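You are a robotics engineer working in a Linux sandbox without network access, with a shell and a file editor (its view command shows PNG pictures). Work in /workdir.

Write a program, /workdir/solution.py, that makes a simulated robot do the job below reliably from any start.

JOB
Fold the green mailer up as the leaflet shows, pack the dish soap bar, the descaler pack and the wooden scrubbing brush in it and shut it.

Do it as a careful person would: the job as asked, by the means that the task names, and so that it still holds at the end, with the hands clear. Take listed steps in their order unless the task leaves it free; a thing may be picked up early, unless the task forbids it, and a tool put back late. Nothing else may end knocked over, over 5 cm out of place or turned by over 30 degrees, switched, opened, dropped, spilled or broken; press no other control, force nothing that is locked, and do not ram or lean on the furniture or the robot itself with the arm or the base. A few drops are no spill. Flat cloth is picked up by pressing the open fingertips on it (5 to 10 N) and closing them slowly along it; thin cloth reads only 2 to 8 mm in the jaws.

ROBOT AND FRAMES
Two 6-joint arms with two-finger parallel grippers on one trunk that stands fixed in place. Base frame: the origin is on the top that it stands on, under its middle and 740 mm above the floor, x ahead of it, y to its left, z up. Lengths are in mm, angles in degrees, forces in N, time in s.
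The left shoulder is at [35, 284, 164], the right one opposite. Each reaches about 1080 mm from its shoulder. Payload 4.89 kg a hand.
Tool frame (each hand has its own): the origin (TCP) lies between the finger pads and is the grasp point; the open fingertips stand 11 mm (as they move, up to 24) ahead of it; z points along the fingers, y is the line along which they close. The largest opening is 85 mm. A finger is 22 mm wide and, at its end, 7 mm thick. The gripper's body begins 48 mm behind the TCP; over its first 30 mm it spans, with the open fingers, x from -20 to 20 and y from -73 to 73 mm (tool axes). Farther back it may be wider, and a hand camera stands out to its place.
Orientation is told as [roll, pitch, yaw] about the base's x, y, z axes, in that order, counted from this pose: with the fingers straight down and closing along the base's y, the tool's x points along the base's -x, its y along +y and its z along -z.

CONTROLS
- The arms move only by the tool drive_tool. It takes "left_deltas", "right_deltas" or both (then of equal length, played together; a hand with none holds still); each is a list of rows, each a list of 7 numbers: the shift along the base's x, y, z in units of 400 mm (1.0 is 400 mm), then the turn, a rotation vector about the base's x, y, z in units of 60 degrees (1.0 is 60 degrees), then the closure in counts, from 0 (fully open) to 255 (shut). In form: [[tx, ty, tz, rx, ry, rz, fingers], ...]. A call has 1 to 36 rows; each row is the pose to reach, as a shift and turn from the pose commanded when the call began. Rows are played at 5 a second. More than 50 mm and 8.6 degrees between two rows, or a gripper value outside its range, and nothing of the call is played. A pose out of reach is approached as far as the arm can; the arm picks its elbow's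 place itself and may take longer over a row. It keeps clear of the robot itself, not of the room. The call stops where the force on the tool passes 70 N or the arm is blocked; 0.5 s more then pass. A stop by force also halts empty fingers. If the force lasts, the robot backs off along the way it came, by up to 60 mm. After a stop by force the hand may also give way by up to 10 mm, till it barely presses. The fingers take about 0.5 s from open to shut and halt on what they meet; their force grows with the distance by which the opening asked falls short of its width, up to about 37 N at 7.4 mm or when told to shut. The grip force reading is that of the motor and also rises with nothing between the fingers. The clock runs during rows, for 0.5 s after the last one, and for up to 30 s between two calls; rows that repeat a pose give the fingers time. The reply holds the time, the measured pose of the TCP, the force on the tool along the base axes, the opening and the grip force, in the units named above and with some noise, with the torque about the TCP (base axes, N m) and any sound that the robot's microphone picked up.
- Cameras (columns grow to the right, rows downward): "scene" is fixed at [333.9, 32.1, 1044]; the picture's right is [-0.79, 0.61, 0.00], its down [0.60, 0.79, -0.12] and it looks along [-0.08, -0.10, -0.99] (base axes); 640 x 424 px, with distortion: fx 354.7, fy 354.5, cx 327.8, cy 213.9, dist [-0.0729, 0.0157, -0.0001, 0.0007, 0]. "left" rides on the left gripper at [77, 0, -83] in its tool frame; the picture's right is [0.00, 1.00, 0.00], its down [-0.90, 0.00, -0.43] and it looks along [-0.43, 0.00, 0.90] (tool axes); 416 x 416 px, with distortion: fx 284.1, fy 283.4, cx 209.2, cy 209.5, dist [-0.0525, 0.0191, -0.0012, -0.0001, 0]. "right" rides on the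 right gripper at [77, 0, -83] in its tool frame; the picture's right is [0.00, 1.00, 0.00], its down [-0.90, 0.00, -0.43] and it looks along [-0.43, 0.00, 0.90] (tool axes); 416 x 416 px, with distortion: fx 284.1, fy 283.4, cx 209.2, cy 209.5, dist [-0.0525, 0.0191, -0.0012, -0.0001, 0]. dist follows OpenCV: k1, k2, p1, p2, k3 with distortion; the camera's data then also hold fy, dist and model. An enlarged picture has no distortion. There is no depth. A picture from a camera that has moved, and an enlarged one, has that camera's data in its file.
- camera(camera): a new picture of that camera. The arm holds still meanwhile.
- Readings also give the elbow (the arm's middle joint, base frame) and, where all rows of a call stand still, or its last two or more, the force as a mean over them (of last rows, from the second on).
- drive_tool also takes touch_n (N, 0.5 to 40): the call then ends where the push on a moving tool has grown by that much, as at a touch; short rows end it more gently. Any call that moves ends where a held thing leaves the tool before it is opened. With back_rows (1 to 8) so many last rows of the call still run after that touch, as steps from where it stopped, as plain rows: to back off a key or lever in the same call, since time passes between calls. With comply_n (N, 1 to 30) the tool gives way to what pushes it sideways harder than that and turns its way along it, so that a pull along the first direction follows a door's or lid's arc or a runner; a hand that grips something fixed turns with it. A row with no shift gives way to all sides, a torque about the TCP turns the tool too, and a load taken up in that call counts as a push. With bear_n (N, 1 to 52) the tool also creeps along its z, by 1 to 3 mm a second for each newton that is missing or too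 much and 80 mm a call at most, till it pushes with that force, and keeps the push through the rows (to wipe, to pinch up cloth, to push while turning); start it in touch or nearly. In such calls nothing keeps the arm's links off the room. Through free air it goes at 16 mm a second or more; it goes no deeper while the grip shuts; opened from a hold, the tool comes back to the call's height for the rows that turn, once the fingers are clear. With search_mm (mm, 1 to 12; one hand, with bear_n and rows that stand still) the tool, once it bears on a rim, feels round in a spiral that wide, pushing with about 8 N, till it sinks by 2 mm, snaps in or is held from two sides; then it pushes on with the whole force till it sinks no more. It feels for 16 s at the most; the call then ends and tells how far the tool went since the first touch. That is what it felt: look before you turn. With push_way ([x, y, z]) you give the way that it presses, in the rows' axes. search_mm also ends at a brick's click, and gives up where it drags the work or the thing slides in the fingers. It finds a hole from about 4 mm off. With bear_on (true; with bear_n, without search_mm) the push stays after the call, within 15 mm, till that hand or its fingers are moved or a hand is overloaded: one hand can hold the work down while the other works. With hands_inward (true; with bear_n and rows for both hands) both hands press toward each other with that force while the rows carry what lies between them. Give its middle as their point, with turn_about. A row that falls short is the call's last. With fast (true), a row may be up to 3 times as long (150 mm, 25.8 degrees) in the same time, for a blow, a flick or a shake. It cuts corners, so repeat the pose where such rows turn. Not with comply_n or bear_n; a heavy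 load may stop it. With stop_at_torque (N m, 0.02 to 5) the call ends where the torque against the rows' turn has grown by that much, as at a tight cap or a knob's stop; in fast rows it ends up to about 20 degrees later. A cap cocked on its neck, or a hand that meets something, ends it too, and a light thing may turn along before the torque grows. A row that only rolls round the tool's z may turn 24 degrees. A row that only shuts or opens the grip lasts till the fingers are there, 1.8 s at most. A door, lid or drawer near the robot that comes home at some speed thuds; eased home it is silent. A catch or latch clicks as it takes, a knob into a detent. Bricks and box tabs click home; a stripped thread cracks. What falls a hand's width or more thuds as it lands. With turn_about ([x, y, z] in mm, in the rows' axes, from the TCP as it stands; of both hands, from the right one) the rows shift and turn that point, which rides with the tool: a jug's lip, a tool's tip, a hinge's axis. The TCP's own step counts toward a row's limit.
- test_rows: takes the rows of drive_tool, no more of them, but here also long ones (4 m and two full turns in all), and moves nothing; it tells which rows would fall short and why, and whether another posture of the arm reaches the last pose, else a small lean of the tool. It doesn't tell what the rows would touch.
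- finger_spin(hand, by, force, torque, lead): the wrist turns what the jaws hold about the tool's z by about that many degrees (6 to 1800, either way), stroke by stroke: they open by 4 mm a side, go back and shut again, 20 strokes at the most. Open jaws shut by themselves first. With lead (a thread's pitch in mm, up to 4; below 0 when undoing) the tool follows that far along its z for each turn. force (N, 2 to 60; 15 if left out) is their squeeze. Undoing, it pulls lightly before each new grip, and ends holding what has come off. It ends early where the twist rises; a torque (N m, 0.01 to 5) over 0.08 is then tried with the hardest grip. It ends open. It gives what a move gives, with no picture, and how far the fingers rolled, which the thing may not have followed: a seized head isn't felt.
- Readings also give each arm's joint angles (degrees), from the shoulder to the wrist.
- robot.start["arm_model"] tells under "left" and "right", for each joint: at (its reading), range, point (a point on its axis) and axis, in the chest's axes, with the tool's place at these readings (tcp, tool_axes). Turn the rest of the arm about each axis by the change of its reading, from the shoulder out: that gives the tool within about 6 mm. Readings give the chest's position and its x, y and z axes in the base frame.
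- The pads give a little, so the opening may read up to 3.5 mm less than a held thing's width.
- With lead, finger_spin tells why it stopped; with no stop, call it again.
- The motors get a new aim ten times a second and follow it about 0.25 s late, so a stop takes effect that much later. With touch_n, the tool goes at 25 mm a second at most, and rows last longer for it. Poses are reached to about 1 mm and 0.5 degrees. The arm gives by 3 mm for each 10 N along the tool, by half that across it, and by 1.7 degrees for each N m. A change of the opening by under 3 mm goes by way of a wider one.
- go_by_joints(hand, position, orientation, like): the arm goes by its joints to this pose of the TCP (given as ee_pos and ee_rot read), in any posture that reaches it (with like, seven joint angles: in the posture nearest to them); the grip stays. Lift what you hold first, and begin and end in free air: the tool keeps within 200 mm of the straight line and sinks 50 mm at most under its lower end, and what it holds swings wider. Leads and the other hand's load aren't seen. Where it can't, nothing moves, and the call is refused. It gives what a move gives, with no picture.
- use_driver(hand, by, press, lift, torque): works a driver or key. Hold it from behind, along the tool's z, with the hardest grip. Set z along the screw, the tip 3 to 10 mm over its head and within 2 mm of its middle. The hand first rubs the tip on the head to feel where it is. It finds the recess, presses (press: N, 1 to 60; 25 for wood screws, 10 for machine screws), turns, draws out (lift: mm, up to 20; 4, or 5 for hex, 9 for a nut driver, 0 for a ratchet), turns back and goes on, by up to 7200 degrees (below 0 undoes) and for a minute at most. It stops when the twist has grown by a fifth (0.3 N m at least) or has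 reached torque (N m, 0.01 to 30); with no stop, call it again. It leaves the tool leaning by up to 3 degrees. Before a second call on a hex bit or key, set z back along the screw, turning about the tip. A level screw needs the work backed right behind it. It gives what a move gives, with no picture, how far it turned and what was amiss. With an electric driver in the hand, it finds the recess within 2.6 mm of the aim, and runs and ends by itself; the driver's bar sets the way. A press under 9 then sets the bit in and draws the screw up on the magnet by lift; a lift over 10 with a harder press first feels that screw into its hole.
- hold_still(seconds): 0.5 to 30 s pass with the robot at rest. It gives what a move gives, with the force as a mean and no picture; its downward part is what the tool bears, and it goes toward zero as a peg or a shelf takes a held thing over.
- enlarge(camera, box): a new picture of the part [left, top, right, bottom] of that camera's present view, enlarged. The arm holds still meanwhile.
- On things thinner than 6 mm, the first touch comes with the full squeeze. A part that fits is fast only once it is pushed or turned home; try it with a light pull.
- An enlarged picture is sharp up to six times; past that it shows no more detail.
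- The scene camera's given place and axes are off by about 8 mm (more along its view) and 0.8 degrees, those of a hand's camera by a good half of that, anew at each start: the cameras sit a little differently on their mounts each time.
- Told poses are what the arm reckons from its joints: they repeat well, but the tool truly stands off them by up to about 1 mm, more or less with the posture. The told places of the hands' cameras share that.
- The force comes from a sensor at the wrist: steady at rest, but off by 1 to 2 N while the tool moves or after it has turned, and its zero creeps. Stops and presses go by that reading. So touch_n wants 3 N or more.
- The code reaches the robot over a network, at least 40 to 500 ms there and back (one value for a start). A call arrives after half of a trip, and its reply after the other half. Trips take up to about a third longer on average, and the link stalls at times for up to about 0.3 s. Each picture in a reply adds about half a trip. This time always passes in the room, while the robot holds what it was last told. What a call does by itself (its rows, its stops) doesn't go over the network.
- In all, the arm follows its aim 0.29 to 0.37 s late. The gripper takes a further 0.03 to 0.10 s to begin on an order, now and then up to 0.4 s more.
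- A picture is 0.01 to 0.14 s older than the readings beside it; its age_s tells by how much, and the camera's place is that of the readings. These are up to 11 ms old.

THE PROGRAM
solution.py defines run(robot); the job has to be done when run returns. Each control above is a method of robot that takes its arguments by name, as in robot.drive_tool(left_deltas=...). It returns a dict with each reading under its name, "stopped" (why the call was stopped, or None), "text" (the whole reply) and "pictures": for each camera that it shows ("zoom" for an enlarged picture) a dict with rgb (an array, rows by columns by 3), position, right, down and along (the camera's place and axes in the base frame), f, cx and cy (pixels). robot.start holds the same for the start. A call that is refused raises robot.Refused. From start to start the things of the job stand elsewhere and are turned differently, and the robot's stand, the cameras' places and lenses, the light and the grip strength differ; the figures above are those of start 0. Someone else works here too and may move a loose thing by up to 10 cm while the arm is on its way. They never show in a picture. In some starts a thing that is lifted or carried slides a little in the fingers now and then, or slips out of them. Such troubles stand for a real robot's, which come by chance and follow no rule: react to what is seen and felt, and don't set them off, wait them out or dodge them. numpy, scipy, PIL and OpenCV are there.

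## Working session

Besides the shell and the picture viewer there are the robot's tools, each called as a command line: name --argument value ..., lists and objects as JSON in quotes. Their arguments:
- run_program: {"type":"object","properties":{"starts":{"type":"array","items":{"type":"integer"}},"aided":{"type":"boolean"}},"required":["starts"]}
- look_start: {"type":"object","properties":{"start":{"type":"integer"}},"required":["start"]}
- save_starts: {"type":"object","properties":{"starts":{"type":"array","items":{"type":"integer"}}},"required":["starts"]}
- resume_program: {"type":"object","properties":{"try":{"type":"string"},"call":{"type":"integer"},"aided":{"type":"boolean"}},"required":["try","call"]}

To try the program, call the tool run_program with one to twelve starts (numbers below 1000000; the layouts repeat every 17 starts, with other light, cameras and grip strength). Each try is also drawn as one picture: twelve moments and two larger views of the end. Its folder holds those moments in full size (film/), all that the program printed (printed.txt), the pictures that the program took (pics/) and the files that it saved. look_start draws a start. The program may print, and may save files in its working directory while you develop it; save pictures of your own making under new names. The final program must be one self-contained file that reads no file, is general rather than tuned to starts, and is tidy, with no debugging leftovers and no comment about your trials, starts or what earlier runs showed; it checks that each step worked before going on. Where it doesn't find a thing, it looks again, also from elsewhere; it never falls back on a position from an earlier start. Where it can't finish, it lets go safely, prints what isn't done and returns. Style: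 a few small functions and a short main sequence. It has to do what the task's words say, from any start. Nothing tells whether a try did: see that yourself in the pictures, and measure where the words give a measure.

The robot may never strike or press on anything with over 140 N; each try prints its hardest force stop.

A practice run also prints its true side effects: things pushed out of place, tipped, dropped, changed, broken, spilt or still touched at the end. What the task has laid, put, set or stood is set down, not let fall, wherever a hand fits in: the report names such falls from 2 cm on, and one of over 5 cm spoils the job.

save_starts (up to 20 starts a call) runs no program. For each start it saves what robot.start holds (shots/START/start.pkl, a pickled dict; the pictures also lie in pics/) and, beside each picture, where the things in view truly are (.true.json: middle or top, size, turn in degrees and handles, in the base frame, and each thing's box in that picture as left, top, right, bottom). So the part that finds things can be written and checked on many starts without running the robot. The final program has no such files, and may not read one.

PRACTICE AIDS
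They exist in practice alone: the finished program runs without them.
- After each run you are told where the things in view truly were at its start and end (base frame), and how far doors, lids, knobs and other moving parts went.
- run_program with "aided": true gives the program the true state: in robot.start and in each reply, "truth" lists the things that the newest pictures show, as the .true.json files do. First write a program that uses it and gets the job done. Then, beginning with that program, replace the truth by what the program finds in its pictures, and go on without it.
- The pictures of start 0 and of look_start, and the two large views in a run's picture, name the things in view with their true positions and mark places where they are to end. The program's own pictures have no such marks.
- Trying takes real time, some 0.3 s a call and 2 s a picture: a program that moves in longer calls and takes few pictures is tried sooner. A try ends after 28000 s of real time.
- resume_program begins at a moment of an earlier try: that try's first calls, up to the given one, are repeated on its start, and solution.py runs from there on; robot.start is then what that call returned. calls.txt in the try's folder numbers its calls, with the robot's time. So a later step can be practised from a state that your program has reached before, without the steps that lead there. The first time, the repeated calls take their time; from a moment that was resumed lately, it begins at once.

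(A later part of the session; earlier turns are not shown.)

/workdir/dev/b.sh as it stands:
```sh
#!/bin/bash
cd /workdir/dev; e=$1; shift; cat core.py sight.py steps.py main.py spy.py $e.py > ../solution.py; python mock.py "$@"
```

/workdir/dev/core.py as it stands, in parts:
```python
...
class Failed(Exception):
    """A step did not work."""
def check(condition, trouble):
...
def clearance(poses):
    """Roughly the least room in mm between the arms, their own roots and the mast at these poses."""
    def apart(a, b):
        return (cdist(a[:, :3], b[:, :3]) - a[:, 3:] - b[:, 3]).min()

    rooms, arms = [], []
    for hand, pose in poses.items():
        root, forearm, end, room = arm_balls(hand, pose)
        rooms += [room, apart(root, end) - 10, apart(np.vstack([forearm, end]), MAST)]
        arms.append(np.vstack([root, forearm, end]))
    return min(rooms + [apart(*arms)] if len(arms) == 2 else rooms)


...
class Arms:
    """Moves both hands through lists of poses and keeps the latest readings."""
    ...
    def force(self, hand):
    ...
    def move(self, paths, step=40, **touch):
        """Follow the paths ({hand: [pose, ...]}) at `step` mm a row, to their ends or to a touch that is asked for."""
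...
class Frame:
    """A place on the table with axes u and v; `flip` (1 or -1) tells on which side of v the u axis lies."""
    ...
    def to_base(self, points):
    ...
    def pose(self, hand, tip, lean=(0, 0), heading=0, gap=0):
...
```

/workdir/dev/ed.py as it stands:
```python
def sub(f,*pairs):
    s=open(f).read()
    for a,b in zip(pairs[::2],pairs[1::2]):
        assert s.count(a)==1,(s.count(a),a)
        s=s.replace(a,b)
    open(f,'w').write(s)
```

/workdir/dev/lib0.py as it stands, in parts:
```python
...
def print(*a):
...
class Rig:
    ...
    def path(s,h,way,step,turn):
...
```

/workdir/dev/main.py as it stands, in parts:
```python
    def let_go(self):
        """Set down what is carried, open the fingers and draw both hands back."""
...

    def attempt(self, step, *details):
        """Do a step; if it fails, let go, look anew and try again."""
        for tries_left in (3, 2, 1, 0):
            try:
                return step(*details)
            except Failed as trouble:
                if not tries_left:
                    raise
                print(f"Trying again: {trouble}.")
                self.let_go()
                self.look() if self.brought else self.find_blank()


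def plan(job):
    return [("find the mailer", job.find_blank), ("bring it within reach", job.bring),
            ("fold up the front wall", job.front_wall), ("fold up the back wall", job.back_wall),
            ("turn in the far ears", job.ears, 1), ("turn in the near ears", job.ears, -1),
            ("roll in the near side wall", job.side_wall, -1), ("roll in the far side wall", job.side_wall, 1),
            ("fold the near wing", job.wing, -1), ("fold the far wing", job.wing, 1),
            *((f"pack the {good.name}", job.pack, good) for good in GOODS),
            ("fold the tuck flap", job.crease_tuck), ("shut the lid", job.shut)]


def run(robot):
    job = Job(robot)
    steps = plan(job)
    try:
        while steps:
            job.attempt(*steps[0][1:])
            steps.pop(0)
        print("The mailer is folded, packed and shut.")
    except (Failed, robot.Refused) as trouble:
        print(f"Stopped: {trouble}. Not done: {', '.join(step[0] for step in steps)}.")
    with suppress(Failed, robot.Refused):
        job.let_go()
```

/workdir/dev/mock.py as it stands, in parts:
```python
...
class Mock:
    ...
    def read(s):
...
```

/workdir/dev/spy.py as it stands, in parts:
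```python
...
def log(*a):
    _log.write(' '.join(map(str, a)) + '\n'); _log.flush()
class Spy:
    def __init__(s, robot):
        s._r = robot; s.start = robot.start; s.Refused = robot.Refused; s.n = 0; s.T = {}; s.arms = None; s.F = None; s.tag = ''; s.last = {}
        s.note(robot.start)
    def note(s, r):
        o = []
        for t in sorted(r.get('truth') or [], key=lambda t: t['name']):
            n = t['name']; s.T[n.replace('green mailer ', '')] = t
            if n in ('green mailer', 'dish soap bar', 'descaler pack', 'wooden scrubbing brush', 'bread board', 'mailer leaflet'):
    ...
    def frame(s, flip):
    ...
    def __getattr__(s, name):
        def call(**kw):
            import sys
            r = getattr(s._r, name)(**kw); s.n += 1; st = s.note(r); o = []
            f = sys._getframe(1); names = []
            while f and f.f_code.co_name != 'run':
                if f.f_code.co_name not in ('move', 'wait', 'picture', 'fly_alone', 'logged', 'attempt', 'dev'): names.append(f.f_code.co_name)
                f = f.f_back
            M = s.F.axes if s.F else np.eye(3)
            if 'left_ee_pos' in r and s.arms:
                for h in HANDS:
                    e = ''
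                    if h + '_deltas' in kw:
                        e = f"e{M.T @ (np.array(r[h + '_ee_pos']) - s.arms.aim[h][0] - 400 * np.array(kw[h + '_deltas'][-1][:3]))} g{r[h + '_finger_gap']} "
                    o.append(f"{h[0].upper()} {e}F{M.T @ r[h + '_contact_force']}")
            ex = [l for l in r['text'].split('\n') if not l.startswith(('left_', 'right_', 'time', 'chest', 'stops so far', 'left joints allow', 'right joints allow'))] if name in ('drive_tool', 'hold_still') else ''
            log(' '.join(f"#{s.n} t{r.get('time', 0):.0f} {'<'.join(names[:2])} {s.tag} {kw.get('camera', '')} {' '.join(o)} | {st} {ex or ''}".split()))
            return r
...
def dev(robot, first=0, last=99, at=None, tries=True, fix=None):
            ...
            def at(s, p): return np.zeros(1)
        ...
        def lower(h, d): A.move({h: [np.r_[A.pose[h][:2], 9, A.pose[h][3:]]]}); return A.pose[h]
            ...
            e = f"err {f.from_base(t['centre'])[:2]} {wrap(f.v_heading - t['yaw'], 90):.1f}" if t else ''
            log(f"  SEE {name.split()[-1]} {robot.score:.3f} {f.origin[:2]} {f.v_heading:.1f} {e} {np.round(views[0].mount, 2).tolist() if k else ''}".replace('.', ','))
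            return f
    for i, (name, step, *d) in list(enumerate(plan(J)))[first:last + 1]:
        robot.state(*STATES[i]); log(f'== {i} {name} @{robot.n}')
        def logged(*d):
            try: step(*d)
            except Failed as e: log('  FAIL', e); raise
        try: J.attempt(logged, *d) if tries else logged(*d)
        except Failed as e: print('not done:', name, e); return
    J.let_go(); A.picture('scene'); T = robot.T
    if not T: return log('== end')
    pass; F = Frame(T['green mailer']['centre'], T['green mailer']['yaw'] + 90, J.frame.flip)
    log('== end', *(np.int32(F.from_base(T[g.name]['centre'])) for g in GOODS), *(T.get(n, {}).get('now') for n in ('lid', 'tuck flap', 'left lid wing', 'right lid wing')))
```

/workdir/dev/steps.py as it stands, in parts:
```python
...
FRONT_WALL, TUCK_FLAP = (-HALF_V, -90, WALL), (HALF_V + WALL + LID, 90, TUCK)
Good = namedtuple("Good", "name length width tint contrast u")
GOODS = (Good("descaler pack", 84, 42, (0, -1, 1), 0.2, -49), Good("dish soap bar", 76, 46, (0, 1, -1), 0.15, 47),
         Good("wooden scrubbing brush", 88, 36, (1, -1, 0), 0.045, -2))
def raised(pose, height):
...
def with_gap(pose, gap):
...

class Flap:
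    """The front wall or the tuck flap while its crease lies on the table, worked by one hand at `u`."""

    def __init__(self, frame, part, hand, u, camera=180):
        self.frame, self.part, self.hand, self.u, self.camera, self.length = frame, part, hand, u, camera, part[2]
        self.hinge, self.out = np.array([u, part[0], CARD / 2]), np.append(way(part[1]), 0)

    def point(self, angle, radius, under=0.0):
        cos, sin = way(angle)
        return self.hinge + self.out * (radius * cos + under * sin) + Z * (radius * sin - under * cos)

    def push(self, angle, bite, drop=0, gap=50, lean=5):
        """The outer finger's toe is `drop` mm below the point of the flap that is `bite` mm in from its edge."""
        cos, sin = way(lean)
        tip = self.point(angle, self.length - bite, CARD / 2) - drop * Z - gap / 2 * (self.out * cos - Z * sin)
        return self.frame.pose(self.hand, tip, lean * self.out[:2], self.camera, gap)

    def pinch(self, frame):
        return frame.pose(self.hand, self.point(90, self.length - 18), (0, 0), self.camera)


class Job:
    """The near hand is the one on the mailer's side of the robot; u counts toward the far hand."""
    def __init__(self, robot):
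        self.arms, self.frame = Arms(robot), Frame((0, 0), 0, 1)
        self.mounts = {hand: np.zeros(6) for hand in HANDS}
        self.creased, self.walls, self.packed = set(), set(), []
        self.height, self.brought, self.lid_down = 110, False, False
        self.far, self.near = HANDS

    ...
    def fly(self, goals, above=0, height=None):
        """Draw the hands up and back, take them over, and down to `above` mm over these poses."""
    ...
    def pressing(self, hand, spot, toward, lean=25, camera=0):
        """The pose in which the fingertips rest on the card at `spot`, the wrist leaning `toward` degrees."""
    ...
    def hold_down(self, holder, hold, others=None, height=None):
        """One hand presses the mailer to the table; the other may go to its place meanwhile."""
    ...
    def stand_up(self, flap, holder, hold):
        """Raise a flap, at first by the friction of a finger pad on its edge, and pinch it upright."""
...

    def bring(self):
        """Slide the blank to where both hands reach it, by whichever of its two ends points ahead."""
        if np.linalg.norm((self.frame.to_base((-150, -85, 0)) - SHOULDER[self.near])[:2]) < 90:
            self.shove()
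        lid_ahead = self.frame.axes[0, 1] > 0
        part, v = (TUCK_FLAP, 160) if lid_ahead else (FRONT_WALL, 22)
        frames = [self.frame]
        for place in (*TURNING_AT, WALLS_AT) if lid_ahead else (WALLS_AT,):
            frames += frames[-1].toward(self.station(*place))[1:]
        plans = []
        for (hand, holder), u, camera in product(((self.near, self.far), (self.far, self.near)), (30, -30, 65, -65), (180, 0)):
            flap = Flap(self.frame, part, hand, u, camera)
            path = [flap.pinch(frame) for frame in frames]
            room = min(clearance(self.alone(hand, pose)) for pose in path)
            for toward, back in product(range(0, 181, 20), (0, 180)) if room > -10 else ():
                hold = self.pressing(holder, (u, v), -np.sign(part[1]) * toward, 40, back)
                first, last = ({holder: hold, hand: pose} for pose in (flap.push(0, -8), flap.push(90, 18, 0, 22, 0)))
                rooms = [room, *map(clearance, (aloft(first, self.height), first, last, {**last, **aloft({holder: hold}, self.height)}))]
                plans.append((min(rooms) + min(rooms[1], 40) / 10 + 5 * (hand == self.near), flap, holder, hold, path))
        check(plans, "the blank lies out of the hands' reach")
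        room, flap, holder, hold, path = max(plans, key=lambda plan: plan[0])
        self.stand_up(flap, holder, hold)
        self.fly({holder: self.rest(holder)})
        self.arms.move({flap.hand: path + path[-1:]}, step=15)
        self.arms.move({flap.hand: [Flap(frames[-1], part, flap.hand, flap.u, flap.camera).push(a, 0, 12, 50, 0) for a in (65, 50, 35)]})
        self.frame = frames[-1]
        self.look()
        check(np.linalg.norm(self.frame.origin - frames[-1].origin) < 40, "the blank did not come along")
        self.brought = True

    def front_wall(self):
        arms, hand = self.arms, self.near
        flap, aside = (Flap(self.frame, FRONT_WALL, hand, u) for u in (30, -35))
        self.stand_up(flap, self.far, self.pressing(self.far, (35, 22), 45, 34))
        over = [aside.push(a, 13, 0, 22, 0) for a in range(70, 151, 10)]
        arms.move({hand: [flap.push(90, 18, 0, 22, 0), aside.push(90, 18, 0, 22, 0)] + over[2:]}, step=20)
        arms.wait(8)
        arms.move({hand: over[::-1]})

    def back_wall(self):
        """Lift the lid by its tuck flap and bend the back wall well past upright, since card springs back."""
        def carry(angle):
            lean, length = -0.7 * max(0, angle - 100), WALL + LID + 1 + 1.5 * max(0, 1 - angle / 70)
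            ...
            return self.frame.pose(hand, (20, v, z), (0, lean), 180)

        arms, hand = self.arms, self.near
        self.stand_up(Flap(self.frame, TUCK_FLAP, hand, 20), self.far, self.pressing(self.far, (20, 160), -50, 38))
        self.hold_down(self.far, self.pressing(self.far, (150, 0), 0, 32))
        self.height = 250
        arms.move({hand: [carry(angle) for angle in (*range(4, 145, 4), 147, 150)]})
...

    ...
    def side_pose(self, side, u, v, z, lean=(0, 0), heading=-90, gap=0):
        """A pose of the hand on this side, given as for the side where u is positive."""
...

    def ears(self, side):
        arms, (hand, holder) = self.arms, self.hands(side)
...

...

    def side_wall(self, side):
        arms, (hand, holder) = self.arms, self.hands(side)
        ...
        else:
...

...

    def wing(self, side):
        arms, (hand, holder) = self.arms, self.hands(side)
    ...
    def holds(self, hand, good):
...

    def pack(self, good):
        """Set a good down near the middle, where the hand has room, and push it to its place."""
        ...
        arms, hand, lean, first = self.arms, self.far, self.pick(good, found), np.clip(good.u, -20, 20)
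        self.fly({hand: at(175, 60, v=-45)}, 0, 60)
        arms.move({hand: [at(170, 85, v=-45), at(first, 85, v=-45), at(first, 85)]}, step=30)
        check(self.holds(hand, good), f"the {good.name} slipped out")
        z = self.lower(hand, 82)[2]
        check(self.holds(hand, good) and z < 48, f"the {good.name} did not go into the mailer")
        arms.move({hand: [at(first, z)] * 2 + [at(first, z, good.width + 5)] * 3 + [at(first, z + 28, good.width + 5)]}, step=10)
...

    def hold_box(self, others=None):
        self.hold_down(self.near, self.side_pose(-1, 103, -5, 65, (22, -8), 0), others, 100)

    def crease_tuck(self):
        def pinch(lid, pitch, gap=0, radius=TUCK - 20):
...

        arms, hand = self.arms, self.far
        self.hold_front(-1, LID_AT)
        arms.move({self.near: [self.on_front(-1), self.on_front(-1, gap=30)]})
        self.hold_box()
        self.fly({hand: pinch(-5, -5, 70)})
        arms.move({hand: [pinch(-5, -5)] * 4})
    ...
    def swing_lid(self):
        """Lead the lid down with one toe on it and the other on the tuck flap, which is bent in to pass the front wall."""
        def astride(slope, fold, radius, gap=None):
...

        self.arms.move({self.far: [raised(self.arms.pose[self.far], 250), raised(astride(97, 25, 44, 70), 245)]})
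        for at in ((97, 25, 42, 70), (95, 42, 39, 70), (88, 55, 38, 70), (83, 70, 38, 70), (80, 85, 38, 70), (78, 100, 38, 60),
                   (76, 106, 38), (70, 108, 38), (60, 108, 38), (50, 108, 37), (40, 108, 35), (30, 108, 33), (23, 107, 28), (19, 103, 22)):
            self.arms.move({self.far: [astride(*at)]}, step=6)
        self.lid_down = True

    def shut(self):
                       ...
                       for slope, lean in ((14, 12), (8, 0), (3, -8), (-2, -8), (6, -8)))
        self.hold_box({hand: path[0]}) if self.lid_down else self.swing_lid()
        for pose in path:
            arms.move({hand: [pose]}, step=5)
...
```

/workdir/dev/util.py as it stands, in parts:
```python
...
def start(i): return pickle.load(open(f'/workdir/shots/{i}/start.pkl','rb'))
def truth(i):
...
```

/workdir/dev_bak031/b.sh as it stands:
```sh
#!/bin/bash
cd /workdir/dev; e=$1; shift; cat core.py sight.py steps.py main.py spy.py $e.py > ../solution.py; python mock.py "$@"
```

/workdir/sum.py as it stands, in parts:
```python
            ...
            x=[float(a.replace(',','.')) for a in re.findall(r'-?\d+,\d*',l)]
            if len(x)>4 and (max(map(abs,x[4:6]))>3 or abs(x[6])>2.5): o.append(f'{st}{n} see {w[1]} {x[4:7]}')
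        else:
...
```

```bash
cd /workdir/dev; python - <<'E'
from ed import sub
sub('core.py',
'arms.append(np.vstack([root, forearm, end]))','arms.append(np.vstack([root, forearm + [0, 0, 0, 18], end]))')
sub('steps.py',
'''GOODS = (Good("descaler pack", 84, 42, (0, -1, 1), 0.2, -49), Good("dish soap bar", 76, 46, (0, 1, -1), 0.15, 47),''',
'''GOODS = (Good("dish soap bar", 76, 46, (0, 1, -1), 0.14, 47), Good("descaler pack", 84, 42, (0, -1, 1), 0.17, -49),''',
'''class Flap:''','''def retried(step):
    """Make a step of the job let go, look anew and begin again when it fails."""
    def persist(job, *details):
        for _ in range(3):
            try:
                return step(job, *details)
            except Failed as trouble:
                print(f"Trying again: {trouble}.")
                job.let_go()
                (job.look if job.brought else job.find_blank)()
        return step(job, *details)

    return persist


class Flap:''',
'self.height, self.brought, self.lid_down = 110, False, False','self.height, self.brought = 110, False',
'    def bring(self):','    @retried\n    def bring(self):',
'    def front_wall(self):','    @retried\n    def front_wall(self):',
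'    def ears(self, side):','    @retried\n    def ears(self, side):',
'    def side_wall(self, side):','    @retried\n    def side_wall(self, side):',
'    def wing(self, side):','    @retried\n    def wing(self, side):',
'    def pack(self, good):','    @retried\n    def pack(self, good):',
'    def crease_tuck(self):','    @retried\n    def crease_tuck(self):',
'''    def back_wall(self):''','''    @retried
    def grip_tuck(self):
        self.stand_up(Flap(self.frame, TUCK_FLAP, self.near, 20), self.far, self.pressing(self.far, (20, 160), -50, 38))
        self.hold_down(self.far, self.pressing(self.far, (150, 0), 0, 32))

    def back_wall(self):''',
'''        self.stand_up(Flap(self.frame, TUCK_FLAP, hand, 20), self.far, self.pressing(self.far, (20, 160), -50, 38))
        self.hold_down(self.far, self.pressing(self.far, (150, 0), 0, 32))
''','''        self.grip_tuck()
''',
'''        self.fly({hand: at(175, 60, v=-45)}, 0, 60)
        arms.move({hand: [at(170, 85, v=-45), at(first, 85, v=-45), at(first, 85)]}, step=30)
        check(self.holds(hand, good), f"the {good.name} slipped out")
        z = self.lower(hand, 82)[2]
''','''        taken, carry = arms.pose[hand], [at(175, 60, v=-45), at(170, 85, v=-45), at(first, 85, v=-45), at(first, 85)]
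        self.fly({hand: carry[0]}, 0, 60)
        arms.move({hand: carry[1:]}, step=30)
        check(self.holds(hand, good), f"the {good.name} slipped out")
        z = self.lower(hand, 82)[2]
        if z >= 48:
            arms.move({hand: carry[::-1]}, step=30)
            self.fly({hand: taken}, 25, 60)
''',
'''    def hold_box(self, others=None):
        self.hold_down(self.near, self.side_pose(-1, 103, -5, 65, (22, -8), 0), others, 100)

''','',
'        self.hold_box()\n','        self.hold_down(self.near, self.side_pose(-1, 103, -5, 65, (22, -8), 0), height=100)\n',
'''        self.arms.move({self.far: [raised(self.arms.pose[self.far], 250), raised(astride(97, 25, 44, 70), 245)]})
''','''        arms, hand = self.arms, self.far
        arms.move({hand: [raised(arms.pose[hand], 250), raised(astride(97, 25, 44, 70), 245)]})
''',
'''(76, 106, 38), (70, 108, 38), (60, 108, 38), (50, 108, 37), (40, 108, 35), (30, 108, 33), (23, 107, 28), (19, 103, 22)):
            self.arms.move({self.far: [astride(*at)]}, step=6)
        self.lid_down = True
''','''(76, 106, 38), (70, 108, 38), (60, 110, 38), (50, 113, 37)):
            arms.move({hand: [astride(*at)]}, step=6)
        for fold in (117, 124, 131):
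            arms.move({hand: [astride(40, fold - 2, 35)]}, step=6)
            free = arms.force(hand)[2]
            arms.move({hand: [astride(30, fold, 33)]}, step=6)
            arms.move({hand: [astride(23, fold - 2, 28)]}, step=6)
            if arms.force(hand)[2] - free < 5:
                return arms.move({hand: [astride(19, 108, 22)]}, step=6)
        raise Failed("the tuck flap does not pass the front wall")
''',
'        self.hold_box({hand: path[0]}) if self.lid_down else self.swing_lid()\n','        self.swing_lid()\n')
s=open('main.py').read()
a=s.index('    def attempt'); b=s.index('\ndef plan')
s=s[:a]+s[b:]
s=s.replace('''            job.attempt(*steps[0][1:])
''','''            _, step, *details = steps[0]
            step(*details)
''')
open('main.py','w').write(s)
sub('spy.py','''        try: J.attempt(logged, *d) if tries else logged(*d)''','''        try: logged(*d)''',
"'logged', 'attempt', 'dev'","'logged', 'persist', 'dev'",
"class Spy:","_print = print\ndef print(*a):\n    _print(*a)\n    if 'Trying' in a[0]: log('  FAIL', *a)\nclass Spy:")
sub('mock.py',"'attempt'","'persist'")
sub('../sum.py',"if len(x)>4 and","if 'err' in l and")
E
./b.sh f2 $(seq 0 16) 2>&1 | cut -c1-260; ./b.sh f1 3 2>&1 | grep -vE "side_wall|ears" | cut -c1-200; python t5.py | sed "s/'//g" | grep -oE "^[0-9]+ |\([a-z_<]+, \([0-9]+, [0-9]+, [a-z0-9]*/?(w1|fore)[a-z0-9/]*\)\)" | tr '\n' ' '
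```

```text
0 t=59 {}
1 t=56 {}
2 t=66 {}
3 t=56 {}
4 t=83 {}
5 t=54 {}
6 t=57 {}
7 t=56 {}
8 t=55 {}
9 t=58 {}
10 t=53 {}
11 t=58 {}
12 t=53 {}
13 t=53 {}
14 t=56 {}
15 t=66 {}
16 t=56 {}
   fly:432<hold_front:718<wing:728 r:link/LLW3
   fly:432<hold_front:718<crease_tuck:824 r:link/LLW3
0  1  2  3  (fly<hold_down, (28, 6, body/w1)) (fly<bring, (22, 5, cam/w1)) 4  5  6  7  8  9  10  11  12  13  14  15  (fly<bring, (22, 5, w1/cam)) 16  
```

```bash
cd /workdir/dev; python - <<'E'
import util
print({i:util.truth(i)['green mailer']['centre'][:2] for i in (6,10,11,13,14,8)})
E
cat > f5.py <<'E'
def run(robot):
    import_t = [t for t in robot.start['truth'] if t['name'] == 'green mailer'][0]['centre'][:2]
    L = LAY.get(tuple(import_t)); n = {}
    def once(k):
        n[k] = n.get(k, 0) + 1; return n[k] == 1
    if L == 6:
        j = Job.jaws; r = Job.roll_in
        def bad(s, side, u, z, gap, lean=0):
            return j(s, side, 103, 19, 14) if u in (95.5, 99) else j(s, side, u, z, gap, lean)
        def roll_in(s, side):
            if once(side): Job.jaws = bad
            try: r(s, side)
            finally: Job.jaws = j
        Job.roll_in = roll_in
    if L == 10:
        m = Arms.move
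        def move(s, paths, step=40, **k):
            if step == 30:
                (h, p), = paths.items(); g = p[0][6]
                if g == 32 and once(g): return m(s, {h: [p[0], with_gap(p[0], 60), with_gap(p[0], 60), with_gap(p[0], 60)] + p}, step)
                if g == 28 and once(g): return m(s, {h: p[:2] + [with_gap(p[1], 55)] * 4 + p[2:] * 2}, step)
            return m(s, paths, step, **k)
        Arms.move = move
    if L == 11:
        f = Job.find
        def find(s, good):
            F = f(s, good)
            if once(good.name): F = Frame(F.to_base({46: (30, 10, 0), 42: (0, 80, 0), 36: (0, 24, 0)}[good.width]), F.v_heading, 1)
            return F
        Job.find = find
    if L == 13:
        fb = Job.find_blank
        def find_blank(s):
            fb(s)
            if once(0): s.frame = Frame(s.frame.to_base((45, 35, 0)), s.frame.v_heading, s.frame.flip)
        Job.find_blank = find_blank
    if L == 14:
        sl = Job.swing_lid
        def swing_lid(s):
            s.frame = Frame(s.frame.to_base((0, -9, 0)), s.frame.v_heading, s.frame.flip); sl(s)
        Job.swing_lid = swing_lid
    dev(robot)
E
python - <<'E' >> f5.py
import util
print('LAY =',{tuple(util.truth(i)['green mailer']['centre'][:2]):i for i in range(17)})
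E
./b.sh f5 6 10 11 13 14 2>&1 | grep -vE "^  " | cut -c1-260
```

```text
{6: [179.0, -128.0], 10: [276.0, -243.0], 11: [180.0, -98.0], 13: [231.0, -191.0], 14: [279.0, -209.0], 8: [274.0, -239.0]}
6 t=649 {'hold_down:511<ears:640': (3, 'left mast'), 'ears:641': (8, 'left mast')}
10 t=644 {'hold_down:511<ears:640': (3, 'left mast'), 'ears:641': (8, 'left mast')}
11 t=648 {'hold_down:511<ears:640': (3, 'left mast'), 'ears:641': (8, 'left mast')}
13 t=657 {'hold_down:511<ears:640': (3, 'left mast'), 'ears:641': (8, 'left mast')}
14 t=659 {'hold_down:511<ears:640': (3, 'left mast'), 'ears:641': (8, 'left mast')}
```

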